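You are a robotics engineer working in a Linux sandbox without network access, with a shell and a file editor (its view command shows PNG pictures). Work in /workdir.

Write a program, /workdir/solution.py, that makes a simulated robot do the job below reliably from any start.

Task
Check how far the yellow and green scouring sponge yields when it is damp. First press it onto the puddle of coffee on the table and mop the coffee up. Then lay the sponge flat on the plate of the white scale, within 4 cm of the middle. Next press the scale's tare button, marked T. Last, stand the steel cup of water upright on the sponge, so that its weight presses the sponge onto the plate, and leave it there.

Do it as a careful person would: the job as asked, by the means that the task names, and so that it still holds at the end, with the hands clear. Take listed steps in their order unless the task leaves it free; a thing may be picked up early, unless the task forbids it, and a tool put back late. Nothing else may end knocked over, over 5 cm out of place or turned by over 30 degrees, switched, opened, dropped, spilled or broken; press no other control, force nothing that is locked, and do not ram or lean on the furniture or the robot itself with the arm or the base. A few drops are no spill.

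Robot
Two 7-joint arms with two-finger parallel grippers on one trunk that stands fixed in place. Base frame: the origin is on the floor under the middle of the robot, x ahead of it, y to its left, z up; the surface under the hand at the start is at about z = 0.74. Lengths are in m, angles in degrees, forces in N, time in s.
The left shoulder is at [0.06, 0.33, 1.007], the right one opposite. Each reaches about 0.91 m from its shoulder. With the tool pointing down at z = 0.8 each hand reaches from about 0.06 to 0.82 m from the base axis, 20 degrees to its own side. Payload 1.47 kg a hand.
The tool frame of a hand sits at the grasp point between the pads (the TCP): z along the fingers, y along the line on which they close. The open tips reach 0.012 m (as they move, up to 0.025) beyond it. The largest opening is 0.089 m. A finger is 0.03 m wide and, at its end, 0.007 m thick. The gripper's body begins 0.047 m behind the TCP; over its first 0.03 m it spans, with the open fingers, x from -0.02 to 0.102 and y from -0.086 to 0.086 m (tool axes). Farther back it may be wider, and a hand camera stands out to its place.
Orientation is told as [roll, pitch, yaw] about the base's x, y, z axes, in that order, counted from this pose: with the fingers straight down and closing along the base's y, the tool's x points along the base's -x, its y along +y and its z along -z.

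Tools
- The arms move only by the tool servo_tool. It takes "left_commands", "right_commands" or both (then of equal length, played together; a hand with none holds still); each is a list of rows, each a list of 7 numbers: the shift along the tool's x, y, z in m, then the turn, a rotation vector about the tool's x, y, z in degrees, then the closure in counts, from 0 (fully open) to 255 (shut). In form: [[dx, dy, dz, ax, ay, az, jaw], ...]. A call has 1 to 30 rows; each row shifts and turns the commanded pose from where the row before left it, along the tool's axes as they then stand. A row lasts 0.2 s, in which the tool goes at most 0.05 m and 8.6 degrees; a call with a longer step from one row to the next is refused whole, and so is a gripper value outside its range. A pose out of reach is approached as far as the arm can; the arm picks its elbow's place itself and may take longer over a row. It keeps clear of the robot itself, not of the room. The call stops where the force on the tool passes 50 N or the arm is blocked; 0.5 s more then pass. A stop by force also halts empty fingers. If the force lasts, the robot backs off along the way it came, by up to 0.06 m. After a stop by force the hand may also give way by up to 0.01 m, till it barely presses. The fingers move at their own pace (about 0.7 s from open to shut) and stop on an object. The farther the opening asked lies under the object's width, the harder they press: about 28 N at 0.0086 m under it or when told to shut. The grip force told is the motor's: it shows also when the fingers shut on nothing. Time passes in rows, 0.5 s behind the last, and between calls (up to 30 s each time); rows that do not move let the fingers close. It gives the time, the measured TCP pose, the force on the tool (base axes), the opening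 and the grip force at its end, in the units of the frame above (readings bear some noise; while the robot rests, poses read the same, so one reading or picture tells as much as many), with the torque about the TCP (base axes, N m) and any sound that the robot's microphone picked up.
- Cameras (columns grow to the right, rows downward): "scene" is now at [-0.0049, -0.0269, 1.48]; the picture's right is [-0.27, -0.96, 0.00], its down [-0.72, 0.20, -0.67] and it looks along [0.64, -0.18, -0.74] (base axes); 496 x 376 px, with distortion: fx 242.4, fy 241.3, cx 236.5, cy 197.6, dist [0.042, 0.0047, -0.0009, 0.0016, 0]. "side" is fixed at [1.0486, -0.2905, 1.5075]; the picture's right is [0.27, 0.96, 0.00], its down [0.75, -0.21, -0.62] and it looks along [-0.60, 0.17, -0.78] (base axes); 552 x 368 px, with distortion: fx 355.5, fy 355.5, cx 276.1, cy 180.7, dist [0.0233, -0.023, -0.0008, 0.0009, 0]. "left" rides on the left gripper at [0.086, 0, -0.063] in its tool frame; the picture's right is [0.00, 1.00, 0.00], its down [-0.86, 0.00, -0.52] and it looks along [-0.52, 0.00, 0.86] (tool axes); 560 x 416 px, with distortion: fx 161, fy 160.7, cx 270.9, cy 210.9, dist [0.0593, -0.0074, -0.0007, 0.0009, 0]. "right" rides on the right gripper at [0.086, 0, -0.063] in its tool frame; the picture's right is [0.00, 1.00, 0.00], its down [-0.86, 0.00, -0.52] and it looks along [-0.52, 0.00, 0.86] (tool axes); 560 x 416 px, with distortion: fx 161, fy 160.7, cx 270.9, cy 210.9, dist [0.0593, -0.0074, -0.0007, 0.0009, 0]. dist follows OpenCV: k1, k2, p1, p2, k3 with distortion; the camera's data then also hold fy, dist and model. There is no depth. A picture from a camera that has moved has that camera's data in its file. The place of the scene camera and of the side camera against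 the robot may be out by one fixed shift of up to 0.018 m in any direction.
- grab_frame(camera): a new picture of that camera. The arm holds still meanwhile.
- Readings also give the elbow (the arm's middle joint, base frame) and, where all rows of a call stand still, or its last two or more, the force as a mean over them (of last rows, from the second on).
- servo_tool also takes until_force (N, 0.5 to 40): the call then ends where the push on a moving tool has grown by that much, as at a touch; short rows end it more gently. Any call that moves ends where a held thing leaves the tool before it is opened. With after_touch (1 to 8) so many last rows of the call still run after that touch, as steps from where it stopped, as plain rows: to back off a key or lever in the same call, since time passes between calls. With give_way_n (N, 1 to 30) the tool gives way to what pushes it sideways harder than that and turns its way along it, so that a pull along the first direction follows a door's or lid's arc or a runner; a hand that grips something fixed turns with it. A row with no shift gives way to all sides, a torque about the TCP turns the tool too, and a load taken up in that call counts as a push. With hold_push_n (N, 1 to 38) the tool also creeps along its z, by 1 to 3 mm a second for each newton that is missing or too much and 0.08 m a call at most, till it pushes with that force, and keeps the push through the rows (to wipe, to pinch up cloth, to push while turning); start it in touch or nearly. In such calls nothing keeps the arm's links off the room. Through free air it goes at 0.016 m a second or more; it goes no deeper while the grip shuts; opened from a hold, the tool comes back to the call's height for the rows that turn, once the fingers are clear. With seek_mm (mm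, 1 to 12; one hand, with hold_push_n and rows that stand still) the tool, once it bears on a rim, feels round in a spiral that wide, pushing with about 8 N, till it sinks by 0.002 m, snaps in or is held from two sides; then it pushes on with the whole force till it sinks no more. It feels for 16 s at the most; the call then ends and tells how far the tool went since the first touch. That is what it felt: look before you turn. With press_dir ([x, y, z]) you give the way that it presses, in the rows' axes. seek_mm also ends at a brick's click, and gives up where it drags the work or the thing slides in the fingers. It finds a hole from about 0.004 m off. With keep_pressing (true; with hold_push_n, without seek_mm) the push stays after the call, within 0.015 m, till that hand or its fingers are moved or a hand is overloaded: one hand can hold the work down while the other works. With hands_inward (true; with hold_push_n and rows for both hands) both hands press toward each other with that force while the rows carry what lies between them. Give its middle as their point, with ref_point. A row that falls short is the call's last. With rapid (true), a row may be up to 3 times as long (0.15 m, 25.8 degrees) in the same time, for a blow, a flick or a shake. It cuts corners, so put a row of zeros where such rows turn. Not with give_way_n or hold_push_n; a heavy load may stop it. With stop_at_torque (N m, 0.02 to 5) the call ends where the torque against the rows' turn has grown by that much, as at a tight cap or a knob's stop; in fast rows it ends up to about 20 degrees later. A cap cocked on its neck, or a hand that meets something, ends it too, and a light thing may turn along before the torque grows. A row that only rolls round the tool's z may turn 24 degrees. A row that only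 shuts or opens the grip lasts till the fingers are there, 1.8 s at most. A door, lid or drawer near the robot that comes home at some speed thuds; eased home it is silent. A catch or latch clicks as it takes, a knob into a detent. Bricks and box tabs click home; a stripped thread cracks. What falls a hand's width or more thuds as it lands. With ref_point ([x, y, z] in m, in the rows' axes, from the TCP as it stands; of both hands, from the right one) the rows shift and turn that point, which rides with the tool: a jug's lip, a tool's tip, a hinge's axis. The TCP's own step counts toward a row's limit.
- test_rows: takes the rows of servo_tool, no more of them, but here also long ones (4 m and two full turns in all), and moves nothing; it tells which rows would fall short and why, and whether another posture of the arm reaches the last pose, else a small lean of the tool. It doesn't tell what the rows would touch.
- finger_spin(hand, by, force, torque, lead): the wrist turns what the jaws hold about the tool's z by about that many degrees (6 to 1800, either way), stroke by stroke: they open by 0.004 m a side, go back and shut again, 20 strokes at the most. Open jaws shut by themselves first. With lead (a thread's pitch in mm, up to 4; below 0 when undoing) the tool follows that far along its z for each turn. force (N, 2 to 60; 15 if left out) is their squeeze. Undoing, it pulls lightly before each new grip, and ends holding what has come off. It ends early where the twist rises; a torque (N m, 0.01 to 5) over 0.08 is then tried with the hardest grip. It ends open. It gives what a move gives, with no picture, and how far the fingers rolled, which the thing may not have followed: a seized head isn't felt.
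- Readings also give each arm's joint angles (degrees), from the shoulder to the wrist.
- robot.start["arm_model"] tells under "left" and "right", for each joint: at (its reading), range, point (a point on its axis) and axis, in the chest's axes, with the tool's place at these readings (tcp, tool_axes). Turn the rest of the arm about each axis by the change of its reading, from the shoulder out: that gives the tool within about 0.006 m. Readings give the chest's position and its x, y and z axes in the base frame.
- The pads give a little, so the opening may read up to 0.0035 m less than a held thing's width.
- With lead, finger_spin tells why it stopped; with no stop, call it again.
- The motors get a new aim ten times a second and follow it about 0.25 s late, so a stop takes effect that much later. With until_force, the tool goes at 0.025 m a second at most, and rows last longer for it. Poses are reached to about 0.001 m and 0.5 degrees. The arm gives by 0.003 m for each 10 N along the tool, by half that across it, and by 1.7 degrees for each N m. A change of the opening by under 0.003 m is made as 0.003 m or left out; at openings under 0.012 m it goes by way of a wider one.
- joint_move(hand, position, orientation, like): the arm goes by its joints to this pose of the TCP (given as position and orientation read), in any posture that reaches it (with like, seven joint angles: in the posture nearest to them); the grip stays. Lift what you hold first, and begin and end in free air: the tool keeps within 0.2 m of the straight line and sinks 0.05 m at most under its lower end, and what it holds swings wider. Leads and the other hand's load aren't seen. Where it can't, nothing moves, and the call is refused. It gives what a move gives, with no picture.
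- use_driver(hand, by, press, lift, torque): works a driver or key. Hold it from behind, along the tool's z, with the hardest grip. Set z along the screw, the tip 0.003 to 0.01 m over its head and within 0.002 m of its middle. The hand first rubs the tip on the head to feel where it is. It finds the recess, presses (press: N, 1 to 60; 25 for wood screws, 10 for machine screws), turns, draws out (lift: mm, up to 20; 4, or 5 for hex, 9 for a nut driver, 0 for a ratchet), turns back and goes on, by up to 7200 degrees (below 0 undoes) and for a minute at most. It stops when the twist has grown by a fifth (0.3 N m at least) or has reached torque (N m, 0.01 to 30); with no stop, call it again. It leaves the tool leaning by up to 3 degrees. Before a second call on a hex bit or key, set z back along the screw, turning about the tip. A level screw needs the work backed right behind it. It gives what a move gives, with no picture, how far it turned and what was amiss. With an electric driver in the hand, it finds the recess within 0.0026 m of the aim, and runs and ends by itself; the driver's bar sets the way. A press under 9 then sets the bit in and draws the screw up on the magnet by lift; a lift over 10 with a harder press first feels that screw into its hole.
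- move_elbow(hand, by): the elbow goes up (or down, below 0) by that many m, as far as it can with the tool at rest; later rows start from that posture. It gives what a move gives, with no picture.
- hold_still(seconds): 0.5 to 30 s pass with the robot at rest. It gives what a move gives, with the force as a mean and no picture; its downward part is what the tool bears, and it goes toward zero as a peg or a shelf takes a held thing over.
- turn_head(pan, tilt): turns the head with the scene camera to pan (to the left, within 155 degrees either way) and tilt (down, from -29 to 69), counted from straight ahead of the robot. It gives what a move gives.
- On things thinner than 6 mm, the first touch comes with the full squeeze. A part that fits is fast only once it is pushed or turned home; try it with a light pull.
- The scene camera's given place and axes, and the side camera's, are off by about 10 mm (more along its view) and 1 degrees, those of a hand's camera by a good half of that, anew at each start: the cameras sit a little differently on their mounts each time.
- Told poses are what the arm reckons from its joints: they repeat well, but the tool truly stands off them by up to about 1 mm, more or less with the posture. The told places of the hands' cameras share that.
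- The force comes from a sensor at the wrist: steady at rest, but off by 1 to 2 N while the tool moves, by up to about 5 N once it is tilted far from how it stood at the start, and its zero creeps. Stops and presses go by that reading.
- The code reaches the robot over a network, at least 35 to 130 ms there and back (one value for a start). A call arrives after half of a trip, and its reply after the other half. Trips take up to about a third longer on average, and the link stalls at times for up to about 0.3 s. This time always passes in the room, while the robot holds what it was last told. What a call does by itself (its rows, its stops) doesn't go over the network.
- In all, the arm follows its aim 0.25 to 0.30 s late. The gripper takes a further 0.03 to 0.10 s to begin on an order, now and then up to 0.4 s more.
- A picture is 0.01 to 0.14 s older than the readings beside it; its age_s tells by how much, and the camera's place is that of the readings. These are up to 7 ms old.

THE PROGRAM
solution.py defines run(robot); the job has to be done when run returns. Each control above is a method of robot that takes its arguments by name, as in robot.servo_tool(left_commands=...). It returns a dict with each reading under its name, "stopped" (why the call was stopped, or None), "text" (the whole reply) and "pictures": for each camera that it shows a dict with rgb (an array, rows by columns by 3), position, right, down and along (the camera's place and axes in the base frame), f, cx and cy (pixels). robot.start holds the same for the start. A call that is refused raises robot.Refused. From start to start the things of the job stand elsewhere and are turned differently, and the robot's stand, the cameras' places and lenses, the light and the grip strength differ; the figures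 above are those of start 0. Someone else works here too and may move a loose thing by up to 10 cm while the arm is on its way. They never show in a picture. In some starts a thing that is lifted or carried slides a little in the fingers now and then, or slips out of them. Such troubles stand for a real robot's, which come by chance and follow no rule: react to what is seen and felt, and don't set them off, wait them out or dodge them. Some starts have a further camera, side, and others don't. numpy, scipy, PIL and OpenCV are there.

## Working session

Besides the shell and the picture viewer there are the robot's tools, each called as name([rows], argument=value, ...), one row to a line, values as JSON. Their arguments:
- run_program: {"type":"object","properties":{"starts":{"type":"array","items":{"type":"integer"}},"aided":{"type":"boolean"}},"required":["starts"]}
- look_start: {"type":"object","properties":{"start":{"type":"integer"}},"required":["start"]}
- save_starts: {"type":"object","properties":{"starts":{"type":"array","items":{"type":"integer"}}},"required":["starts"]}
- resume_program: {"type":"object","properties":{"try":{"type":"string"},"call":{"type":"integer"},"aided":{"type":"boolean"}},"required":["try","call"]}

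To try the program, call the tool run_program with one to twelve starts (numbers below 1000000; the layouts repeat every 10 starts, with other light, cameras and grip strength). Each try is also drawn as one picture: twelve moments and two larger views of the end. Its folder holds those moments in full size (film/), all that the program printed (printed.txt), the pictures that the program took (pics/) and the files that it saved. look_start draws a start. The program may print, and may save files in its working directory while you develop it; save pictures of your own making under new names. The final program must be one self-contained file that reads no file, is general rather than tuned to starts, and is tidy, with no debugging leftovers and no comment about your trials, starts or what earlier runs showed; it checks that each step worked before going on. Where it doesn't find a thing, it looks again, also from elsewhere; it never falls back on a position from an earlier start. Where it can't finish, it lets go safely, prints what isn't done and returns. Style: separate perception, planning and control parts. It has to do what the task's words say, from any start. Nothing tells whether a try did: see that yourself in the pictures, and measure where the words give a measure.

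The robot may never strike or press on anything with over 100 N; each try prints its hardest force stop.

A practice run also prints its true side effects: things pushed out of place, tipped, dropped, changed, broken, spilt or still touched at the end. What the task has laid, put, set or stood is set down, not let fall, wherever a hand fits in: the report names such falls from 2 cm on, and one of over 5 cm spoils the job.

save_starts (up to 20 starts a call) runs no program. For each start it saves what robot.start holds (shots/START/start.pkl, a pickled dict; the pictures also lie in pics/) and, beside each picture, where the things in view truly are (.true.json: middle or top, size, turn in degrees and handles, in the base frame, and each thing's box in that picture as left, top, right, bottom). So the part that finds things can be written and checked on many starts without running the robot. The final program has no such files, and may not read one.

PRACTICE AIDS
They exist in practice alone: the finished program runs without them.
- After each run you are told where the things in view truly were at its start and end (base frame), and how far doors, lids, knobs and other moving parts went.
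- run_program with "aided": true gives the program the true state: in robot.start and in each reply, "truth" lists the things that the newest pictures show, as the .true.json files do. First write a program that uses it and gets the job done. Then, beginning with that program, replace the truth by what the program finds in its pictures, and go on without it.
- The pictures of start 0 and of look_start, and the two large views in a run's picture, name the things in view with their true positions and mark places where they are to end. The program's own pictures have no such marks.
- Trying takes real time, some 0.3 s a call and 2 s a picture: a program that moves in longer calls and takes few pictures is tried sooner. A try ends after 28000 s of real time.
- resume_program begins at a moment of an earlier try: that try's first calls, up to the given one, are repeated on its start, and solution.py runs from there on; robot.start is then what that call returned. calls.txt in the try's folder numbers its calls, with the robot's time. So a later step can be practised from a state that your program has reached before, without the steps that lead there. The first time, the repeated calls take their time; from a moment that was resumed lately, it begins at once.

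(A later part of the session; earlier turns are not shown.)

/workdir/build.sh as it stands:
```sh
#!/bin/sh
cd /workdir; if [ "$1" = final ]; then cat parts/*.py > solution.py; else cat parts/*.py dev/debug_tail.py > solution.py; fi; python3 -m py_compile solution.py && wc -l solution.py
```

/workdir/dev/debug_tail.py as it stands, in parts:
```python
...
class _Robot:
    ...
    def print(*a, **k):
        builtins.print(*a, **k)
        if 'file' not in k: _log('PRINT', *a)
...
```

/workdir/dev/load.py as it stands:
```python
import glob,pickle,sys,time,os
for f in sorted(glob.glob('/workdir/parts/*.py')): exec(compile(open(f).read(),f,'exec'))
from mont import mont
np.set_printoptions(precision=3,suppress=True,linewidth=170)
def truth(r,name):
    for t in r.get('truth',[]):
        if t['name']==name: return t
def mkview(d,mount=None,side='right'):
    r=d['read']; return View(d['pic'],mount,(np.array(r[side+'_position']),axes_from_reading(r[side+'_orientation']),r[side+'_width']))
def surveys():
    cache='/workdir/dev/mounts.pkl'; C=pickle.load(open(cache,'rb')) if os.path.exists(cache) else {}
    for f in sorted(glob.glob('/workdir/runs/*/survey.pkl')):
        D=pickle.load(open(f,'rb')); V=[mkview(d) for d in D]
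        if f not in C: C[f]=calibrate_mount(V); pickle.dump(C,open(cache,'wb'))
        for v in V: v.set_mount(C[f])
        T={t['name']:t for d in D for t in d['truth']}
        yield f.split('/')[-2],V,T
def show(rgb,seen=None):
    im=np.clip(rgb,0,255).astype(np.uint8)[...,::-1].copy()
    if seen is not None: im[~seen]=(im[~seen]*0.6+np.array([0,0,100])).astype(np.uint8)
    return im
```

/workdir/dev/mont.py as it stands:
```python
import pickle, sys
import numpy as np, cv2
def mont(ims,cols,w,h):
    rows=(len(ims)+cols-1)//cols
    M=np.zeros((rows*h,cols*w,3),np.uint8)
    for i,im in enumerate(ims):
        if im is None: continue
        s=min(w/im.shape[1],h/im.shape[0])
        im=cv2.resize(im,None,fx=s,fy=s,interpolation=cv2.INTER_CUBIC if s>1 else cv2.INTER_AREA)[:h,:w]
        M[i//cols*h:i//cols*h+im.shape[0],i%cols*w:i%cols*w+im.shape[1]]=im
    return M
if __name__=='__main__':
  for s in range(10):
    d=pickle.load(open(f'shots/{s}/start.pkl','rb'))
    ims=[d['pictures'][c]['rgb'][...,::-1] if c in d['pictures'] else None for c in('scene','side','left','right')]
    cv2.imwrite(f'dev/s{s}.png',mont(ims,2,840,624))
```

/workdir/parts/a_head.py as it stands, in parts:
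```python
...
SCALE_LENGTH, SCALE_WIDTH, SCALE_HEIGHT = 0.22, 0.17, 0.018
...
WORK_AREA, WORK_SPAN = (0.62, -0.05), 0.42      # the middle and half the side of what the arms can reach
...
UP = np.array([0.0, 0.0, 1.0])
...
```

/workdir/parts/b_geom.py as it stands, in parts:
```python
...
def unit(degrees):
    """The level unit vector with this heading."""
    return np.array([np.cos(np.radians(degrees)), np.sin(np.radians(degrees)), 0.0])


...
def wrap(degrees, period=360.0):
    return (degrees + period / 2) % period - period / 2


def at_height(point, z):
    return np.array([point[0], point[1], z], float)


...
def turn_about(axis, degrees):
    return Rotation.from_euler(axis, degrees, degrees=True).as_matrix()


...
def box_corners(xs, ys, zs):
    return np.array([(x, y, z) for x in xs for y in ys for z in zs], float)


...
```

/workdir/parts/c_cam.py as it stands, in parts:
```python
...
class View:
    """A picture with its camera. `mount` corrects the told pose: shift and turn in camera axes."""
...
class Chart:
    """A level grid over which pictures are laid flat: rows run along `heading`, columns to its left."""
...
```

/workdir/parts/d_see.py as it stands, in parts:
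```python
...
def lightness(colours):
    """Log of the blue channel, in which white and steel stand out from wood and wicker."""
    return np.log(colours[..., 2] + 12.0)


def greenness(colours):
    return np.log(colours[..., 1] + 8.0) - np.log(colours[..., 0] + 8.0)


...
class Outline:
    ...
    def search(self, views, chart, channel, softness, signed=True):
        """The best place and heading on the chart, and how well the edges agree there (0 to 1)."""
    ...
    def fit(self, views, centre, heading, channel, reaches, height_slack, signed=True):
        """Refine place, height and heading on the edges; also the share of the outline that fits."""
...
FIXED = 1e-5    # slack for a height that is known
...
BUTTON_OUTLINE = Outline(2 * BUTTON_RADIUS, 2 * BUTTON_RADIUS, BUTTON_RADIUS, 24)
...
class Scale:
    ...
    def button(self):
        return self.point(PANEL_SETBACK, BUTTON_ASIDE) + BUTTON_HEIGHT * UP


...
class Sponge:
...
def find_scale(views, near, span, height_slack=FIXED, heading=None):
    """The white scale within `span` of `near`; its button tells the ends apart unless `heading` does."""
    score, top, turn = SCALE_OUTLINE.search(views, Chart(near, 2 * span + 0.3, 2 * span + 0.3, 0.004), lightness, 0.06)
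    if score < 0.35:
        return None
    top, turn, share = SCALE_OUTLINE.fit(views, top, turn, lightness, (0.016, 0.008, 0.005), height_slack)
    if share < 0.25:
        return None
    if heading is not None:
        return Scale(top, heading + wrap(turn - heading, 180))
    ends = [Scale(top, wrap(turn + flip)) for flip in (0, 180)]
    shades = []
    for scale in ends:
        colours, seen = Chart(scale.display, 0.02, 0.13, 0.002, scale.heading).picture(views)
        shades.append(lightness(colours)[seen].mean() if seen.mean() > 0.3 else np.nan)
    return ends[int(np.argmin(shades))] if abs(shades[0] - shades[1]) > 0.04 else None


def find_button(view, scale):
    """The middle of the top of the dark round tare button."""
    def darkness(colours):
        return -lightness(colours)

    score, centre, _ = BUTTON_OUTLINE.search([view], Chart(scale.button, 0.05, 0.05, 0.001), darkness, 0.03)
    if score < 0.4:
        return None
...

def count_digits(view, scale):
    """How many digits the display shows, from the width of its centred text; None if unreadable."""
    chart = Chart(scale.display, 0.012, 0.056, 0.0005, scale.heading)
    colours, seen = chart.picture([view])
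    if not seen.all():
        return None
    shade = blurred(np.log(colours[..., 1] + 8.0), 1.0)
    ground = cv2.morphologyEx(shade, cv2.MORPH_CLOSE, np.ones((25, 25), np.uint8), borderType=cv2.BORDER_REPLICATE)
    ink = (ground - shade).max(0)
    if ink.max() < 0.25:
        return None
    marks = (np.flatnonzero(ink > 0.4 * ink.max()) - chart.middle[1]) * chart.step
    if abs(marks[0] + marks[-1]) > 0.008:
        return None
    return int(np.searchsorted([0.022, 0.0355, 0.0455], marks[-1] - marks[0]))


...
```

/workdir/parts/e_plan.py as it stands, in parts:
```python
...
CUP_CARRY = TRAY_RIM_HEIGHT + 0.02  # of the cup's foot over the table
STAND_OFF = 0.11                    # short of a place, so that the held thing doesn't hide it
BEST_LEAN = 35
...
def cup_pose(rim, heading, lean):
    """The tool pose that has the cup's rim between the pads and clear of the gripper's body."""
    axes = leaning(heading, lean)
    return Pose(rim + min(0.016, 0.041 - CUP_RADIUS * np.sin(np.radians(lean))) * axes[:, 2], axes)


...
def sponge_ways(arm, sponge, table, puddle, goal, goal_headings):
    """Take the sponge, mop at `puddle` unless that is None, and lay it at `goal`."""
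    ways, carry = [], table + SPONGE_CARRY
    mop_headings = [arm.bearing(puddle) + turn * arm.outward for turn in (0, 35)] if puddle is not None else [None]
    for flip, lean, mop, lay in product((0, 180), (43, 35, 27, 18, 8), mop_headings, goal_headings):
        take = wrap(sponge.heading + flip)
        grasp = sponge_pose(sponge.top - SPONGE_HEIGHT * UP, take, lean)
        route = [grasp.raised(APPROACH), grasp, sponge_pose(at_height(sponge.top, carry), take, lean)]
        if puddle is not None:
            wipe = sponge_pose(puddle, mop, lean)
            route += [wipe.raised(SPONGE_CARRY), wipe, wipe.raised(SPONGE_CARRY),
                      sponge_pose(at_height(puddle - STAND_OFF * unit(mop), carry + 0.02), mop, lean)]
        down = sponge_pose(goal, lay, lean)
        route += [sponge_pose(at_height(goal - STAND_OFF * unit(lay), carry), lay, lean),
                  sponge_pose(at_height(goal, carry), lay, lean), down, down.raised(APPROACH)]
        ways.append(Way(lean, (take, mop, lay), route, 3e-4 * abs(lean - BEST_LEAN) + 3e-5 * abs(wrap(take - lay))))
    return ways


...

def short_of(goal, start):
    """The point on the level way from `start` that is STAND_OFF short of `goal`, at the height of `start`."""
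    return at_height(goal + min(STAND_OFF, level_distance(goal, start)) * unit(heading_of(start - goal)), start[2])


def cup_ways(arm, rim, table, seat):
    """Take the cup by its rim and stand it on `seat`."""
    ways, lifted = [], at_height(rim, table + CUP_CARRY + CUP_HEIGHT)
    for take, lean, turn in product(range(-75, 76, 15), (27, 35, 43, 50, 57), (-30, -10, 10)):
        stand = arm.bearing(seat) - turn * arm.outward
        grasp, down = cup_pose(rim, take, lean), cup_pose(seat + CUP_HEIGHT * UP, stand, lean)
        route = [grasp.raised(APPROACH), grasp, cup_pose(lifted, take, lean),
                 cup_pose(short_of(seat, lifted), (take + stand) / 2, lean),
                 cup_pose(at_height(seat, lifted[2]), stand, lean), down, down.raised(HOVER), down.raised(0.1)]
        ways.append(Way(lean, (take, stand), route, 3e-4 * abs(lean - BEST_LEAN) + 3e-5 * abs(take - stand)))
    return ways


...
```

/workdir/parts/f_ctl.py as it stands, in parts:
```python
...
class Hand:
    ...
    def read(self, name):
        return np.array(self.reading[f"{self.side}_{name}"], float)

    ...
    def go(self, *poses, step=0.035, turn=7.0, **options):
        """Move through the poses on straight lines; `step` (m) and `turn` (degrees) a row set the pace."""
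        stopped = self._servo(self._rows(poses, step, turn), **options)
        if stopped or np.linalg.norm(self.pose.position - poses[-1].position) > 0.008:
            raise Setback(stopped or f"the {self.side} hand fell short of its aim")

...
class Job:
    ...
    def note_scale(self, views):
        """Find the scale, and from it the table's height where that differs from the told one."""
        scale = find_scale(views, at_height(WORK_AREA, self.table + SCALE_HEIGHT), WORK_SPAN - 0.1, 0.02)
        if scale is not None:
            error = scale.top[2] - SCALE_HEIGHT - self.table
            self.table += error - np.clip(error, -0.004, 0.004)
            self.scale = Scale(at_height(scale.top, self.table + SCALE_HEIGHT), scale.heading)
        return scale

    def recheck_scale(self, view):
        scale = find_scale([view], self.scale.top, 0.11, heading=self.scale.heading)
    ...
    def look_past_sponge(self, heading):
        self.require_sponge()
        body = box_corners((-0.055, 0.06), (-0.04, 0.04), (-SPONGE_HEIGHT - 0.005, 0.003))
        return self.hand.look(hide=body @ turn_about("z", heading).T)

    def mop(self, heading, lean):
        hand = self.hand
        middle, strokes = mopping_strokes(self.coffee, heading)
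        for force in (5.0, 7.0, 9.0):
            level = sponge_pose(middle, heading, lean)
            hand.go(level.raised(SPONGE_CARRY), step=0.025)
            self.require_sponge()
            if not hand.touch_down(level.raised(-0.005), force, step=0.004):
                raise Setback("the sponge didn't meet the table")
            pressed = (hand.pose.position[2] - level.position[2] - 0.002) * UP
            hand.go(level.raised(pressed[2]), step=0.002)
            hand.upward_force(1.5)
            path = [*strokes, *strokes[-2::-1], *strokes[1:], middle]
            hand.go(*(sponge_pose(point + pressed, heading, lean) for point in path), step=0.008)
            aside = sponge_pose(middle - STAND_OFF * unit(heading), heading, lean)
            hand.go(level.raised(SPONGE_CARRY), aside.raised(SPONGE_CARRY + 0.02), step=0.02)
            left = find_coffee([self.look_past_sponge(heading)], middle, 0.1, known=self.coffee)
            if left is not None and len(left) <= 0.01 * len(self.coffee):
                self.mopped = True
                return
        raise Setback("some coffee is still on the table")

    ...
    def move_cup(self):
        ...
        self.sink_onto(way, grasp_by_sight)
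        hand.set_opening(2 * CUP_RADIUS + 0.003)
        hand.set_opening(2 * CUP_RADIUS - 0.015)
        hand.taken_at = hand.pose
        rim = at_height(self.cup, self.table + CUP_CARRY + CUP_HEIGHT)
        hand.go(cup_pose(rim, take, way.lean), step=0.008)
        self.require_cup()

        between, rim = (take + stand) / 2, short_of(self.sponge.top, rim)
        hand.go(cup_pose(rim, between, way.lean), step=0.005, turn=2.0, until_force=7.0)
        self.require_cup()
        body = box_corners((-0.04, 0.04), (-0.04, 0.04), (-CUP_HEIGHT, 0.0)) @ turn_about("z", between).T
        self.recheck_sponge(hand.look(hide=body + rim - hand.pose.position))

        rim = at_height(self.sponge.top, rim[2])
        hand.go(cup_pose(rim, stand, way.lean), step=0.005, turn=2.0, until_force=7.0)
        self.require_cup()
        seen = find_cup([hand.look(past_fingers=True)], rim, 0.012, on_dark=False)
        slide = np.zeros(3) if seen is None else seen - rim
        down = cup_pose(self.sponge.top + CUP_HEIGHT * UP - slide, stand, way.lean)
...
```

run_program(starts=[0], aided=true)

```text
start 0: the program ran to its end; ended at 678 s after 461 calls; force stops 0; side effects: none; picture: runs/008_start0/film.png
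truly, at the start (base frame, m): sponge middle [0.443, -0.099, 0.756]; packing scale pan top [0.798, -0.09, 0.758], turned -90.0 degrees; packing scale tare button middle [0.694, -0.145, 0.759], slid to -0.0 (shut 0.0, open 0.002); steel cup middle [0.8, -0.3, 0.787], turned -90.0 degrees; white kettle lid middle [0.603, -0.37, 0.963], turned to -0.0 degrees (shut 0.0, open 82.0); white kettle middle [0.577, -0.36, 0.862], turned 160.0 degrees; white kettle switch middle [0.588, -0.261, 0.786], turned to 0.0 degrees (shut 0.0, open 14.0); kettle base middle [0.607, -0.371, 0.759], turned 160.0 degrees; wicker tray middle [0.67, -0.365, 0.767], turned -90.0 degrees; kettle base cord middle [0.698, -0.498, 0.824]; kettle base plug middle [0.75, -0.538, 0.93], turned -180.0 degrees
truly, at the end (base frame, m): sponge middle [0.797, -0.088, 0.774]; packing scale pan top [0.798, -0.09, 0.758], turned -90.0 degrees; packing scale tare button middle [0.694, -0.145, 0.759], slid to -0.0 (shut 0.0, open 0.002); steel cup middle [0.798, -0.294, 0.787], turned -94.0 degrees; white kettle lid middle [0.603, -0.37, 0.963], turned to -0.0 degrees (shut 0.0, open 82.0); white kettle switch middle [0.588, -0.261, 0.786], turned to 0.0 degrees (shut 0.0, open 14.0); white kettle middle [0.577, -0.36, 0.862], turned 160.0 degrees
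truly, parts that move: packing scale tare button slides from 0 (shut) to 2 (open) mm: -0 at the start, -0 to 1.5 on the way, -0 at the end; white kettle lid turns from 0 (shut) to 82 (open) degrees: -0 at the start, -0 to -0 on the way, -0 at the end; white kettle switch turns from 0 (shut) to 14 (open) degrees: 0 at the start, 0 to 0 on the way, 0 at the end
Setback: the sponge isn't where it was
Setback: the tare button isn't where it was
Setback: the sponge isn't where it was
Setback: the tare button isn't where it was
Setback: the sponge isn't where it was
Setback: the sponge isn't where it was
Setback: the sponge isn't where it was
Setback: the tare button isn't where it was
Setback: the sponge isn't where it was
Not done: standing the cup on the sponge.
```

```bash
cd /workdir; wc -l parts/*; sed -e 's/ q \[.*\]//' runs/008_start0/log.txt | cut -c1-200 | head -150
```

```text
   32 parts/a_head.py
   59 parts/b_geom.py
  140 parts/c_cam.py
  329 parts/d_see.py
  236 parts/e_plan.py
  477 parts/f_ctl.py
 1273 total
1 servo run/lift_hands/rise_to r t 2.0 p [0.4549, -0.3592, 1.1298] o [0.0, 0.0, -0.1] F [-0.1, 0.1, 0.3] w 0.0889 g 0.1 
2 servo run/lift_hands/rise_to l t 3.4 p [0.4433, 0.1322, 1.1299] o [0.0, 0.0, 0.0] F [0.2, -0.7, -0.4] w 0.0889 g 0.1 
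3 joint run/lift_hands/swing l t 7.1 p [0.4553, 0.2953, 1.1583] o [0.0, 20.1, 175.2] F [-0.6, -0.2, 0.0] w 0.0889 g 0.0 
4 joint survey/look_round/swing r t 11.1 p [0.4886, -0.0409, 1.117] o [0.3, 29.0, -145.9] F [0.3, -0.1, 0.3] w 0.0889 g 0.1 
5 servo survey/look_round/go r t 12.0 p [0.4501, -0.0506, 1.0842] o [-0.3, 25.3, -149.8] F [0.9, -0.6, 0.1] w 0.0889 g 0.1 
6 look 0 survey/look_round/look sponge=[0.443, -0.099, 0.756] steel cup=[0.8, -0.3, 0.787]
7 servo survey/look_round/go r t 14.1 p [0.6008, 0.0603, 1.0792] o [-0.1, 29.8, -115.3] F [0.7, 0.3, -0.3] w 0.0889 g 0.1 
8 look 1 survey/look_round/look sponge=[0.443, -0.099, 0.756] steel cup=[0.8, -0.3, 0.787]
9 servo survey/look_round/go r t 16.7 p [0.6797, -0.1007, 1.0876] o [0.3, 50.0, -169.9] F [1.4, -0.5, 0.5] w 0.0889 g 0.1 
10 look 2 survey/look_round/look sponge=[0.443, -0.099, 0.756] steel cup=[0.8, -0.3, 0.787]
11 servo survey/look_round/go r t 18.9 p [0.5999, -0.1497, 1.0928] o [-0.1, 5.1, -169.8] F [0.1, -0.1, 0.0] w 0.0889 g 0.1 
12 look 3 survey/look_round/look sponge=[0.443, -0.099, 0.756] steel cup=[0.8, -0.3, 0.787]
13 servo survey/look_round/go r t 21.3 p [0.6201, -0.2408, 1.0989] o [0.0, 24.8, 140.0] F [-0.3, -0.7, 0.6] w 0.0889 g 0.1 
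14 look 4 survey/look_round/look sponge=[0.443, -0.099, 0.756] steel cup=[0.8, -0.3, 0.787]
     calibrate_mount -> [0.0043, -0.0021, -0.0055, 0.0008, 0.0015, -0.0006]
     find_scale -> [0.7793, -0.0901, 0.7557] 0.0
     find_coffee -> <1142>
     find_kettle -> <21>
     find_sponge -> None
     find_sponge -> [0.4427, -0.0992, 0.772] 7.4
     find_cup -> [0.7984, -0.2996, 0.826]
     locate_cup -> [0.7984, -0.2996, 0.826]
     way (35, [7, 35, -2], [28.0, -12.0, 2.0, 151.0, -59.0, 15.0, 77.0])
15 joint begin/swing/swing r t 26.2 p [0.4389, -0.0995, 0.9017] o [-0.1, 35.3, -172.6] F [0.4, -0.5, 0.4] w 0.0889 g 0.0 
16 look 5 sink_onto/grasp_by_sight/look sponge=[0.443, -0.099, 0.756] steel cup=[0.8, -0.3, 0.787]
     find_sponge -> [0.4411, -0.0977, 0.772] 7.2
17 servo take_sponge/sink_onto/go r t 27.9 p [0.4392, -0.0976, 0.8274] o [0.1, 34.6, -172.5] F [0.7, -0.3, 0.5] w 0.0889 g 0.0 
18 look 6 sink_onto/grasp_by_sight/look sponge=[0.443, -0.099, 0.756] steel cup=[0.8, -0.3, 0.787]
     find_sponge -> [0.4408, -0.1007, 0.772] 7.8
19 servo take_sponge/sink_onto/go r t 31.4 p [0.4378, -0.1015, 0.7715] o [-0.2, 35.2, -172.7] F [0.7, -0.4, 0.3] w 0.0889 g 0.0 
20 look 7 sink_onto/grasp_by_sight/look sponge=[0.443, -0.099, 0.756] steel cup=[0.8, -0.3, 0.787]
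     find_sponge -> [0.4404, -0.0986, 0.772] 7.2
21 servo take_sponge/sink_onto/go r t 32.5 p [0.437, -0.0991, 0.7716] o [0.4, 35.0, -172.3] F [0.6, -0.7, 0.3] w 0.0889 g 0.1 
22 servo move_sponge/take_sponge/set_opening r t 33.7 p [0.4371, -0.0988, 0.7732] o [0.4, 35.1, -172.3] F [-0.4, -0.8, 3.6] w 0.0497 g 6.4 
23 servo move_sponge/take_sponge/go r t 34.9 p [0.4369, -0.0996, 0.8157] o [0.4, 35.0, -172.3] F [0.6, -0.2, -0.1] w 0.049 g 5.3 
24 servo move_sponge/mop/go r t 37.3 p [0.5712, 0.0275, 0.8175] o [-0.3, 34.9, -145.1] F [0.7, -0.1, 0.2] w 0.049 g 5.1 
25 hold_ mop/touch_down/upward_force r t 38.3 p [0.5708, 0.028, 0.817] o [-0.4, 34.9, -145.2] F [1.0, 0.0, 0.1] w 0.049 g 5.4 
26 servo move_sponge/mop/touch_down r t 41.8 p [0.5714, 0.0286, 0.7737] o [0.1, 35.4, -144.8] F [0.7, -0.7, 2.9] w 0.0493 g 6.4 stopped in row 13 (right hand): the force on the tool changed by as much
27 hold_ mop/touch_down/upward_force r t 42.9 p [0.5712, 0.0281, 0.774] o [0.0, 35.4, -144.8] F [1.0, -0.3, 2.9] w 0.0493 g 6.0 
28 servo move_sponge/mop/go r t 43.9 p [0.5704, 0.0283, 0.7731] o [0.0, 34.8, -144.9] F [1.3, 0.4, 3.3] w 0.0493 g 6.8 
29 hold_ move_sponge/mop/upward_force r t 45.9 p [0.5705, 0.0283, 0.7732] o [0.0, 34.9, -144.9] F [1.4, 0.4, 3.2] w 0.0493 g 6.3 
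30 servo move_sponge/mop/go r t 52.5 p [0.574, 0.0394, 0.7725] o [-0.2, 34.8, -144.7] F [-0.1, 1.6, 3.7] w 0.0493 g 6.4 
31 servo move_sponge/mop/go r t 59.1 p [0.5925, 0.0119, 0.7722] o [0.1, 34.7, -144.9] F [-0.4, -2.6, 3.8] w 0.0497 g 6.8 
32 servo move_sponge/mop/go r t 62.3 p [0.5685, 0.03, 0.7728] o [-0.2, 34.9, -144.6] F [0.2, 2.4, 3.2] w 0.0493 g 6.4 
33 servo move_sponge/mop/go r t 64.7 p [0.4817, -0.0368, 0.8347] o [0.5, 35.0, -144.9] F [1.1, 0.1, -0.1] w 0.049 g 5.5 
34 look 8 mop/look_past_sponge/look sponge=[0.487, -0.032, 0.814] steel cup=[0.8, -0.3, 0.787]
     find_coffee -> None
35 servo move_sponge/mop/go r t 66.4 p [0.5694, 0.0281, 0.8159] o [-0.1, 34.9, -144.8] F [0.8, 0.0, 0.4] w 0.049 g 5.4 
36 hold_ mop/touch_down/upward_force r t 67.5 p [0.5689, 0.0285, 0.816] o [-0.1, 35.1, -144.7] F [0.9, 0.1, 0.2] w 0.049 g 5.2 
37 servo move_sponge/mop/touch_down r t 70.7 p [0.5708, 0.0288, 0.7716] o [-0.2, 35.4, -144.7] F [-0.2, -0.8, 6.6] w 0.0497 g 7.2 
38 hold_ mop/touch_down/upward_force r t 71.7 p [0.5709, 0.0287, 0.7715] o [-0.2, 35.4, -144.7] F [-0.3, -0.6, 6.2] w 0.0497 g 7.4 
39 servo move_sponge/mop/go r t 72.7 p [0.5706, 0.0287, 0.7704] o [-0.2, 34.8, -145.1] F [0.2, 0.1, 7.4] w 0.0497 g 7.3 
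40 hold_ move_sponge/mop/upward_force r t 74.8 p [0.5707, 0.0286, 0.7704] o [-0.2, 34.8, -145.1] F [0.1, 0.1, 7.4] w 0.0497 g 7.5 
41 servo move_sponge/mop/go r t 81.4 p [0.5729, 0.0409, 0.7691] o [-0.2, 34.9, -144.7] F [-1.2, 3.0, 6.4] w 0.0497 g 6.7 
42 servo move_sponge/mop/go r t 88.0 p [0.5917, 0.0103, 0.768] o [0.2, 34.6, -144.9] F [-1.9, -3.8, 7.1] w 0.0497 g 7.3 
43 servo move_sponge/mop/go r t 91.2 p [0.5685, 0.0314, 0.7695] o [-0.2, 34.9, -144.8] F [0.1, 3.2, 5.7] w 0.0497 g 6.3 
44 servo move_sponge/mop/go r t 93.7 p [0.4809, -0.0384, 0.8326] o [0.5, 34.9, -144.8] F [1.3, -0.4, 0.4] w 0.049 g 5.4 
45 look 9 mop/look_past_sponge/look sponge=[0.487, -0.034, 0.812] steel cup=[0.8, -0.3, 0.787]
     find_coffee -> []
46 servo move_sponge/lay_sponge/go r t 96.4 p [0.684, -0.0865, 0.8154] o [0.2, 34.5, 178.1] F [0.3, -0.4, 0.4] w 0.049 g 5.4 
47 look 10 lay_sponge/look_past_sponge/look sponge=[0.692, -0.086, 0.795] steel cup=[0.8, -0.3, 0.787]
     find_scale -> [0.7763, -0.0892, 0.758] 0.1
48 servo move_sponge/lay_sponge/go r t 98.5 p [0.7909, -0.0886, 0.8182] o [-0.2, 35.1, 178.0] F [0.7, -0.6, 0.2] w 0.049 g 5.1 
49 hold_ lay_sponge/touch_down/upward_force r t 99.6 p [0.7906, -0.089, 0.8178] o [-0.2, 35.2, 178.0] F [0.8, -0.3, 0.0] w 0.049 g 5.6 
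50 servo move_sponge/lay_sponge/touch_down r t 102.4 p [0.7925, -0.0881, 0.7928] o [-0.2, 35.2, 178.0] F [0.3, -0.2, 1.6] w 0.0493 g 5.9 stopped in row 11 (right hand): the force on the tool changed b
51 hold_ lay_sponge/touch_down/upward_force r t 103.5 p [0.792, -0.0883, 0.7925] o [-0.2, 35.2, 178.0] F [0.7, -0.6, 1.9] w 0.0493 g 6.9 
52 servo lay_sponge/let_go/set_opening r t 104.5 p [0.7918, -0.0884, 0.7923] o [-0.2, 35.2, 178.0] F [0.8, -0.5, 0.7] w 0.0547 g 4.6 
53 servo lay_sponge/let_go/set_opening r t 105.7 p [0.7919, -0.0883, 0.7924] o [-0.2, 35.2, 178.0] F [0.6, -0.2, 0.3] w 0.0889 g 0.1 
54 servo move_sponge/lay_sponge/go r t 107.6 p [0.791, -0.089, 0.9198] o [0.2, 34.8, 178.3] F [0.8, -0.5, 0.1] w 0.0889 g 0.0 
55 look 11 move_sponge/lay_sponge/look sponge=[0.798, -0.088, 0.774] steel cup=[0.8, -0.3, 0.787]
     find_sponge -> [0.8004, -0.0869, 0.79] -2.2
     way (35, [16], [36.0, 22.0, -19.0, 113.0, 23.0, 12.0, -17.0])
56 joint begin/swing/swing r t 110.1 p [0.6889, -0.1452, 0.9202] o [-0.3, 34.9, -163.7] F [0.9, 0.3, 0.2] w 0.0889 g 0.0 
57 look 12 work/tare/look sponge=[0.798, -0.088, 0.774] steel cup=[0.8, -0.3, 0.787]
     find_scale -> [0.7793, -0.0908, 0.758] 0.1
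58 servo work/tare/go r t 112.1 p [0.6907, -0.1465, 0.83] o [0.1, 35.1, -163.4] F [1.1, -0.1, 0.4] w 0.0889 g 0.0 
59 look 13 work/tare/look sponge=[0.798, -0.088, 0.774] steel cup=[0.8, -0.3, 0.787]
     find_button -> [0.6939, -0.1456, 0.761]
60 servo work/tare/set_opening r t 113.6 p [0.6906, -0.1466, 0.8301] o [0.1, 35.1, -163.5] F [1.1, -0.2, 0.2] w 0.0 g 22.9 
61 servo work/tare/go r t 114.8 p [0.6926, -0.1458, 0.802] o [0.1, 35.1, -163.5] F [0.8, 0.2, 0.1] w 0.0 g 22.9 
62 hold_ tare/touch_down/upward_force r t 115.8 p [0.6923, -0.1463, 0.8021] o [0.1, 35.1, -163.5] F [0.9, -0.3, 0.1] w 0.0 g 22.7 
63 servo work/tare/touch_down r t 118.8 p [0.6926, -0.1467, 0.7873] o [0.1, 35.1, -163.5] F [1.2, -0.3, 2.2] w 0.0 g 22.0 stopped in row 11 (right hand): the force on the tool changed by as much as wa
64 hold_ tare/touch_down/upward_force r t 119.9 p [0.6926, -0.1467, 0.7873] o [0.1, 35.1, -163.5] F [1.8, 0.0, 2.3] w 0.0 g 21.9 
65 servo work/tare/go r t 121.3 p [0.6915, -0.1457, 0.8439] o [-0.2, 34.8, -164.0] F [0.6, -0.5, -0.4] w 0.0 g 22.3 
66 servo work/tare/set_opening r t 122.7 p [0.6912, -0.1456, 0.8441] o [-0.2, 34.7, -164.0] F [1.1, -0.2, 0.3] w 0.0889 g 0.1 
67 look 14 tare/read_digits/look sponge=[0.798, -0.088, 0.774] steel cup=[0.8, -0.3, 0.787]
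     count_digits -> 1
68 servo work/tare/go r t 124.0 p [0.6913, -0.1454, 0.9203] o [0.1, 35.0, -163.4] F [0.7, -0.1, 0.7] w 0.0889 g 0.1 
     way (35, [-45, -12], [20.0, 45.0, -19.0, 69.0, -19.0, 48.0, 65.0])
69 joint begin/swing/swing r t 127.8 p [0.8047, -0.3063, 0.9422] o [0.0, 34.8, 135.2] F [0.3, -0.6, 0.1] w 0.0889 g 0.0 
70 look 15 sink_onto/grasp_by_sight/look sponge=[0.798, -0.088, 0.774] steel cup=[0.8, -0.3, 0.787]
     find_cup -> [0.8001, -0.2997, 0.826]
71 servo move_cup/sink_onto/go r t 129.5 p [0.8069, -0.3064, 0.8689] o [-0.2, 35.1, 134.5] F [0.8, -0.6, 0.4] w 0.0889 g 0.0 
72 look 16 sink_onto/grasp_by_sight/look sponge=[0.798, -0.088, 0.774] steel cup=[0.8, -0.3, 0.787]
     find_cup -> [0.8, -0.2998, 0.826]
73 servo move_cup/sink_onto/go r t 132.8 p [0.8065, -0.3066, 0.8124] o [0.3, 35.3, 135.4] F [-0.1, -0.5, 0.5] w 0.0889 g 0.1 
74 look 17 sink_onto/grasp_by_sight/look sponge=[0.798, -0.088, 0.774] steel cup=[0.8, -0.3, 0.787]
     find_cup -> [0.8002, -0.3002, 0.826]
75 servo work/move_cup/set_opening r t 133.9 p [0.8064, -0.3064, 0.8123] o [0.3, 35.3, 135.4] F [-0.1, -0.6, 0.4] w 0.0749 g 0.1 
76 servo work/move_cup/set_opening r t 134.9 p [0.8064, -0.3064, 0.8125] o [0.3, 35.3, 135.4] F [-0.2, -0.8, 0.7] w 0.0727 g 27.3 
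77 servo work/move_cup/go r t 137.3 p [0.8069, -0.3066, 0.8796] o [0.0, 35.0, 135.2] F [0.2, -0.8, -1.6] w 0.0727 g 28.4 
78 servo work/move_cup/go r t 142.3 p [0.8087, -0.2008, 0.8799] o [-0.2, 35.1, 151.2] F [0.5, -0.5, -1.4] w 0.0727 g 27.4 
79 look 18 work/move_cup/look sponge=[0.798, -0.088, 0.774] steel cup=[0.801, -0.196, 0.854]
     find_sponge -> None
PRINT Setback: the sponge isn't where it was
80 servo run/back_off/go r t 144.8 p [0.8063, -0.3076, 0.8801] o [0.5, 35.0, 135.5] F [0.2, -0.9, -1.9] w 0.0727 g 28.9 
81 hold_ back_off/touch_down/upward_force r t 145.8 p [0.807, -0.3072, 0.8799] o [0.5, 35.0, 135.6] F [0.6, -0.6, -1.4] w 0.0727 g 27.4 
82 servo run/back_off/touch_down r t 151.7 p [0.806, -0.3057, 0.8124] o [0.0, 35.5, 135.3] F [0.9, -0.4, 0.2] w 0.0731 g 26.8 stopped in row 25 (right hand): the force on the tool changed by as much a
83 hold_ back_off/touch_down/upward_force r t 152.8 p [0.806, -0.3059, 0.8124] o [0.1, 35.4, 135.3] F [0.5, -0.3, 0.0] w 0.0731 g 27.0 
84 servo back_off/let_go/set_opening r t 153.7 p [0.8056, -0.3061, 0.8123] o [0.1, 35.4, 135.3] F [0.6, -0.7, 0.4] w 0.0778 g 0.1 
85 servo back_off/let_go/set_opening r t 154.7 p [0.8056, -0.306, 0.8124] o [0.1, 35.4, 135.3] F [0.6, -0.7, 0.3] w 0.0889 g 0.0 
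86 servo run/back_off/rise_to r t 156.7 p [0.8057, -0.3057, 0.9314] o [0.0, 35.4, 135.3] F [0.3, -0.5, 0.6] w 0.0889 g 0.1 
87 joint survey/look_round/swing r t 158.7 p [0.4884, -0.0405, 1.1168] o [0.1, 28.9, -145.7] F [1.0, 0.3, -0.2] w 0.0889 g 0.2 
88 servo survey/look_round/go r t 159.7 p [0.4497, -0.0501, 1.0842] o [-0.2, 25.4, -150.3] F [0.5, 0.0, -0.1] w 0.0889 g 0.1 
89 look 19 survey/look_round/look sponge=[0.798, -0.088, 0.774] steel cup=[0.799, -0.3, 0.787]
90 servo survey/look_round/go r t 161.7 p [0.6002, 0.0599, 1.0785] o [-0.4, 29.6, -115.1] F [1.2, 0.3, -0.1] w 0.0889 g 0.0 
91 look 20 survey/look_round/look sponge=[0.798, -0.088, 0.774] steel cup=[0.799, -0.3, 0.787]
92 servo survey/look_round/go r t 164.2 p [0.6801, -0.1002, 1.0895] o [-0.1, 50.2, -170.2] F [1.0, -0.2, 0.5] w 0.0889 g 0.0 
93 look 21 survey/look_round/look sponge=[0.798, -0.088, 0.774] steel cup=[0.799, -0.3, 0.787]
94 servo survey/look_round/go r t 166.4 p [0.6, -0.1494, 1.0924] o [0.0, 4.9, -169.8] F [0.5, 0.1, 0.1] w 0.0889 g 0.0 
95 look 22 survey/look_round/look sponge=[0.798, -0.088, 0.774] steel cup=[0.799, -0.3, 0.787]
96 servo survey/look_round/go r t 168.7 p [0.6198, -0.2406, 1.0991] o [-0.3, 25.1, 139.8] F [0.5, 0.1, 0.5] w 0.0889 g 0.0 
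97 look 23 survey/look_round/look sponge=[0.798, -0.088, 0.774] steel cup=[0.799, -0.3, 0.787]
     find_scale -> None
98 joint survey/look_round/swing r t 171.3 p [0.4883, -0.0408, 1.1173] o [0.1, 28.8, -145.8] F [0.8, -0.2, -0.2] w 0.0889 g 0.0 
99 servo survey/look_round/go r t 173.3 p [0.4197, -0.1497, 1.0916] o [-0.4, 20.1, 180.0] F [0.9, 0.1, 0.3] w 0.0889 g 0.0 
100 look 24 survey/look_round/look sponge=[0.798, -0.088, 0.774] steel cup=[0.799, -0.3, 0.787]
101 servo survey/look_round/go r t 176.3 p [0.5019, 0.0994, 1.0798] o [0.1, 15.0, -150.5] F [0.7, 0.4, -0.1] w 0.0889 g 0.1 
102 look 25 survey/look_round/look sponge=[0.798, -0.088, 0.774] steel cup=[0.799, -0.3, 0.787]
103 servo survey/look_round/go r t 178.8 p [0.6194, 0.0209, 1.0791] o [0.0, 34.8, -134.7] F [1.3, 0.4, 0.1] w 0.0889 g 0.0 
104 look 26 survey/look_round/look sponge=[0.798, -0.088, 0.774] steel cup=[0.799, -0.3, 0.787]
105 servo survey/look_round/go r t 181.3 p [0.6597, -0.1198, 1.0901] o [0.0, 34.9, 169.9] F [0.6, -0.2, -0.1] w 0.0889 g 0.0 
106 look 27 survey/look_round/look sponge=[0.798, -0.088, 0.774] steel cup=[0.799, -0.3, 0.787]
107 servo survey/look_round/go r t 183.5 p [0.5519, -0.2003, 1.0954] o [0.1, 30.2, 155.1] F [0.2, -0.4, 0.3] w 0.0889 g 0.1 
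108 look 28 survey/look_round/look sponge=[0.798, -0.088, 0.774] steel cup=[0.799, -0.3, 0.787]
     find_scale -> [0.7791, -0.0899, 0.7562] -180.0
     find_sponge -> [0.7952, -0.0861, 0.7882] -1.9
     find_cup -> [0.7968, -0.2976, 0.826]
     locate_cup -> [0.7968, -0.2976, 0.826]
     way (35, [-2, None, -1], [33.0, 45.0, -18.0, 76.0, -4.0, 29.0, 29.0])
109 joint begin/swing/swing r t 187.4 p [0.7916, -0.0863, 0.9183] o [0.0, 35.0, 178.0] F [0.9, -0.5, 0.3] w 0.0889 g 0.0 
110 look 29 sink_onto/grasp_by_sight/look sponge=[0.798, -0.088, 0.774] steel cup=[0.799, -0.3, 0.787]
     find_sponge -> [0.7996, -0.089, 0.7882] -1.7
111 servo take_sponge/sink_onto/go r t 189.1 p [0.7971, -0.0883, 0.8441] o [0.0, 35.0, 178.5] F [1.1, -0.2, 0.4] w 0.0889 g 0.1 
112 look 30 sink_onto/grasp_by_sight/look sponge=[0.798, -0.088, 0.774] steel cup=[0.799, -0.3, 0.787]
     find_sponge -> [0.7956, -0.0893, 0.7882] -1.9
113 servo take_sponge/sink_onto/go r t 192.6 p [0.7924, -0.0894, 0.787] o [0.1, 34.8, 178.0] F [1.0, -0.3, 0.1] w 0.0889 g 0.1 
114 look 31 sink_onto/grasp_by_sight/look sponge=[0.798, -0.088, 0.774] steel cup=[0.799, -0.3, 0.787]
     find_sponge -> [0.796, -0.0874, 0.7882] -2.3
115 servo take_sponge/sink_onto/go r t 193.7 p [0.7927, -0.0872, 0.7877] o [0.3, 35.2, 178.1] F [0.7, -0.6, 0.2] w 0.0889 g 0.0 
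```

```bash
cd /workdir/dev; cat >> load.py <<'E'
def views(run):
    out=[]
    for d in pickle.load(open(f'/workdir/runs/{run}/views.pkl','rb')):
        v=View.__new__(View); v.__dict__.update(d); v.open=np.unpackbits(d['open'])[:v.rgb[...,0].size].reshape(v.rgb.shape[:2])*255; out.append(v)
    return out
E
cat > vv.py <<'E'
from load import *
# vv.py cols w run:idx,idx ...
cols,w=int(sys.argv[1]),int(sys.argv[2]); ims=[]
for a in sys.argv[3:]:
    run,idx=a.split(':'); V=views(run)
    for i in idx.split(','):
        v=V[int(i)]; im=show(v.rgb); 
        for c in cv2.findContours((v.open==0).astype(np.uint8),cv2.RETR_LIST,cv2.CHAIN_APPROX_SIMPLE)[0]: cv2.drawContours(im,[c],0,(0,0,255),1)
        cv2.putText(im,f'{run[4:]}:{i}',(5,18),0,0.6,(255,255,0),2); ims.append(im)
cv2.imwrite('/workdir/dev/v.png',mont(ims,cols,w,w*416//560))
E
python3 vv.py 3 500 008_start0:8,9,10,18,13,14; grep -n -A1 "find_button -> None" ../runs/008_start0/log.txt | head -3; du -sh ../runs/008_start0/*
```

```text
171:     find_button -> None
172-PRINT Setback: the tare button isn't where it was
--
12K	../runs/008_start0/calls.txt
2.9M	../runs/008_start0/film
1.5M	../runs/008_start0/film.png
80K	../runs/008_start0/log.txt
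44M	../runs/008_start0/pics
4.0K	../runs/008_start0/printed.txt
68K	../runs/008_start0/solution.py
97M	../runs/008_start0/views.pkl
```

View /workdir/dev/v.png

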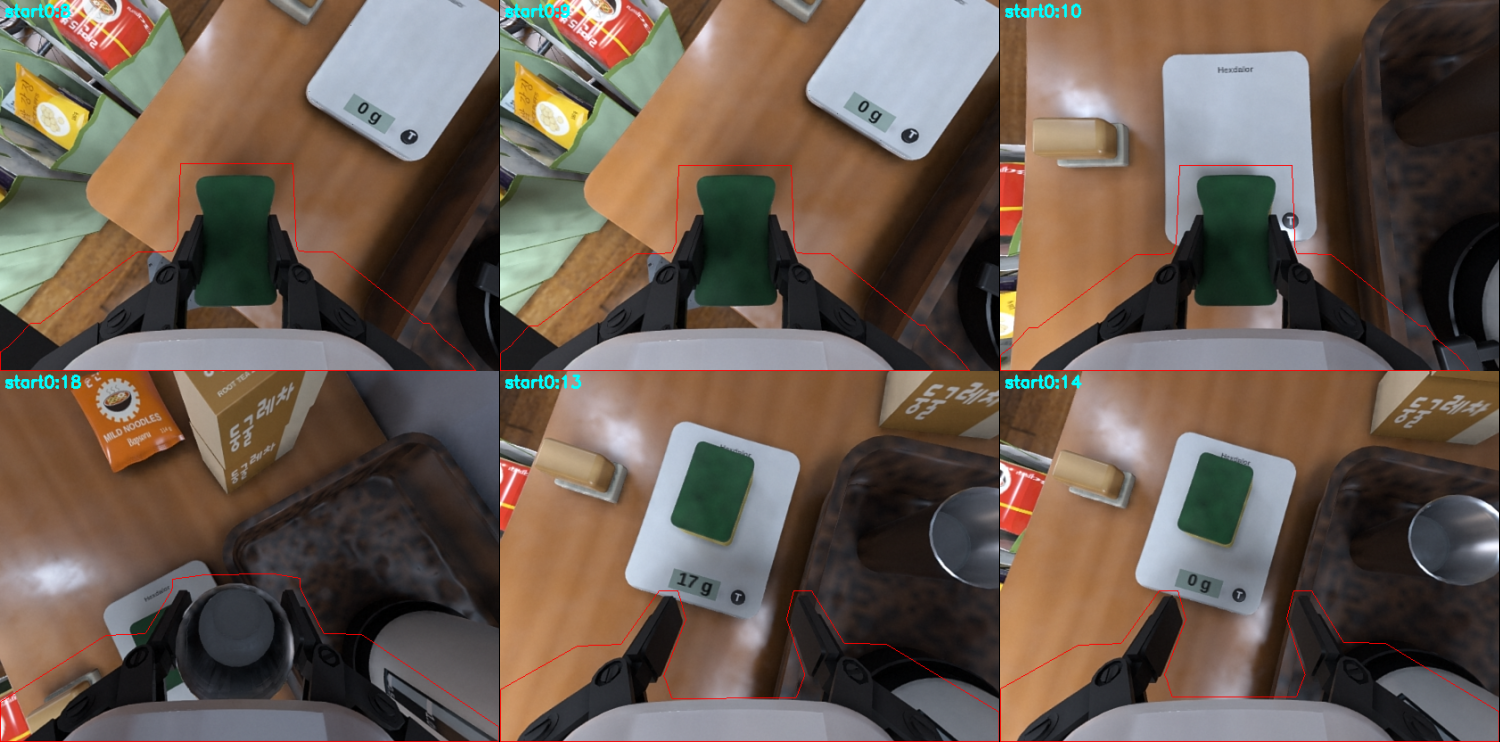

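```bash
cd /workdir; python3 - <<'E'
s=open('parts/d_see.py').read()
i=s.index('    ends = [Scale(top'); j=s.index('def count_digits')
s=s[:i]+'''    ends = [Scale(top, wrap(turn + flip)) for flip in (0, 180)]
    scores = [BUTTON_OUTLINE.search(views, Chart(end.button, 0.036, 0.036, 0.001), darkness, 0.03)[0] for end in ends]
    return ends[int(np.argmax(scores))] if abs(scores[0] - scores[1]) > 0.15 else None


def find_button(view, scale):
    """The middle of the top of the dark round tare button."""
    score, centre, _ = BUTTON_OUTLINE.search([view], Chart(scale.button, 0.05, 0.05, 0.001), darkness, 0.03)
    if score < 0.4:
        return None
    centre, _, share = BUTTON_OUTLINE.fit([view], centre, 0.0, darkness, (0.003,), FIXED)
    return centre if share > 0.6 else None


'''+s[j:]
s=s.replace('def greenness(','def darkness(colours):\n    return -lightness(colours)\n\n\ndef greenness(')
open('parts/d_see.py','w').write(s)

s=open('parts/e_plan.py').read()
i=s.index('def short_of'); j=s.index('def cup_ways')
s=s[:i]+s[j:]
s=s.replace("cup_pose(short_of(seat, lifted), (take + stand) / 2, lean),","cup_pose(at_height(seat - STAND_OFF * unit(stand), lifted[2]), stand, lean),")
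s=s.replace("STAND_OFF = 0.11                    # short of a place, so that the held thing doesn't hide it","STAND_OFF, PUDDLE_STAND_OFF = 0.1, 0.13     # short of a place, so that the held thing doesn't hide it")
s=s.replace("puddle - STAND_OFF * unit(mop)","puddle - PUDDLE_STAND_OFF * unit(mop)")
open('parts/e_plan.py','w').write(s)

s=open('parts/f_ctl.py').read()
s=s.replace("middle - STAND_OFF * unit(heading), heading, lean)","middle - PUDDLE_STAND_OFF * unit(heading), heading, lean)")
s=s.replace('''        between, rim = (take + stand) / 2, short_of(self.sponge.top, rim)
        hand.go(cup_pose(rim, between, way.lean), step=0.005, turn=2.0, until_force=7.0)''','''        rim = at_height(self.sponge.top - STAND_OFF * unit(stand), rim[2])
        hand.go(cup_pose(rim, stand, way.lean), step=0.005, turn=2.0, until_force=7.0)''').replace('turn_about("z", between)','turn_about("z", stand)')
s=s.replace('''        scale = find_scale(views, at_height(WORK_AREA, self.table + SCALE_HEIGHT), WORK_SPAN - 0.1, 0.02)
        if scale is not None:
            error = scale.top[2] - SCALE_HEIGHT - self.table
            self.table += error - np.clip(error, -0.004, 0.004)
            self.scale = Scale(at_height(scale.top, self.table + SCALE_HEIGHT), scale.heading)
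        return scale
''','''        scale = find_scale(views, at_height(WORK_AREA, self.table + SCALE_HEIGHT), WORK_SPAN - 0.1, 0.02)
        if scale is None:
            return None
        error = scale.top[2] - SCALE_HEIGHT - self.table
        self.table += error - np.clip(error, -0.004, 0.004)
        self.scale = Scale(at_height(scale.top, self.table + SCALE_HEIGHT), scale.heading)
        return self.scale
''')
s=s.replace("for force in (5.0, 7.0, 9.0):","for force in (6.0, 7.5, 9.0):").replace("level.position[2] - 0.002) * UP","level.position[2] - 0.0015) * UP")
s=s.replace("body = box_corners((-0.055, 0.06), (-0.04, 0.04)","body = box_corners((-0.055, 0.056), (-0.037, 0.037)")
open('parts/f_ctl.py','w').write(s)
E
cd dev; cat > t7.py <<'E'
from load import *
def sc(V):
    s=find_scale(V,np.array([0.62,-0.05,0.758]),0.32,0.02)
    if s is None: return None
    e=[Scale(s.top,s.heading+f) for f in(0,180)]
    return s.top,round(s.heading,1),[round(BUTTON_OUTLINE.search(V, Chart(end.button, 0.036, 0.036, 0.001), darkness, 0.03)[0],2) for end in e]
V=views('008_start0')
for i in (0,19,24): print(sc(V[i:i+5]))
for n,V,T in surveys(): print(n,sc(V[:5]))
E
python3 t7.py; cd ..; ./build.sh
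```

```text
(array([ 0.779, -0.09 ,  0.756]), np.float64(0.0), [0.85, 0.03])
(array([ 0.779, -0.09 ,  0.756]), np.float64(0.0), [0.85, 0.19])
(array([ 0.779, -0.09 ,  0.756]), np.float64(0.0), [0.85, 0.19])
007_start0 (array([ 0.78 , -0.092,  0.756]), np.float64(-0.1), [0.86, 0.03])
007_start1 (array([ 0.779, -0.091,  0.757]), np.float64(-0.0), [0.79, 0.02])
007_start15 (array([ 0.778, -0.14 ,  0.757]), np.float64(0.0), [0.84, 0.02])
007_start17 (array([ 0.83 , -0.09 ,  0.757]), np.float64(-0.0), [0.88, 0.01])
007_start2 (array([ 0.78 , -0.092,  0.758]), np.float64(-0.3), [0.86, 0.04])
007_start3 (array([ 0.78 , -0.092,  0.759]), np.float64(-0.1), [0.78, 0.03])
007_start4 (array([ 0.781, -0.091,  0.755]), np.float64(-0.1), [0.85, 0.05])
007_start5 (array([ 0.777, -0.139,  0.758]), np.float64(0.1), [0.79, 0.03])
007_start6 (array([ 0.831, -0.09 ,  0.761]), np.float64(0.1), [0.84, 0.02])
007_start7 (array([ 0.83 , -0.09 ,  0.758]), np.float64(0.0), [0.86, 0.04])
007_start8 (array([ 0.779, -0.093,  0.759]), np.float64(-0.0), [0.74, 0.03])
007_start9 (array([ 0.779, -0.09 ,  0.757]), np.float64(0.1), [0.84, 0.04])
1315 solution.py
```

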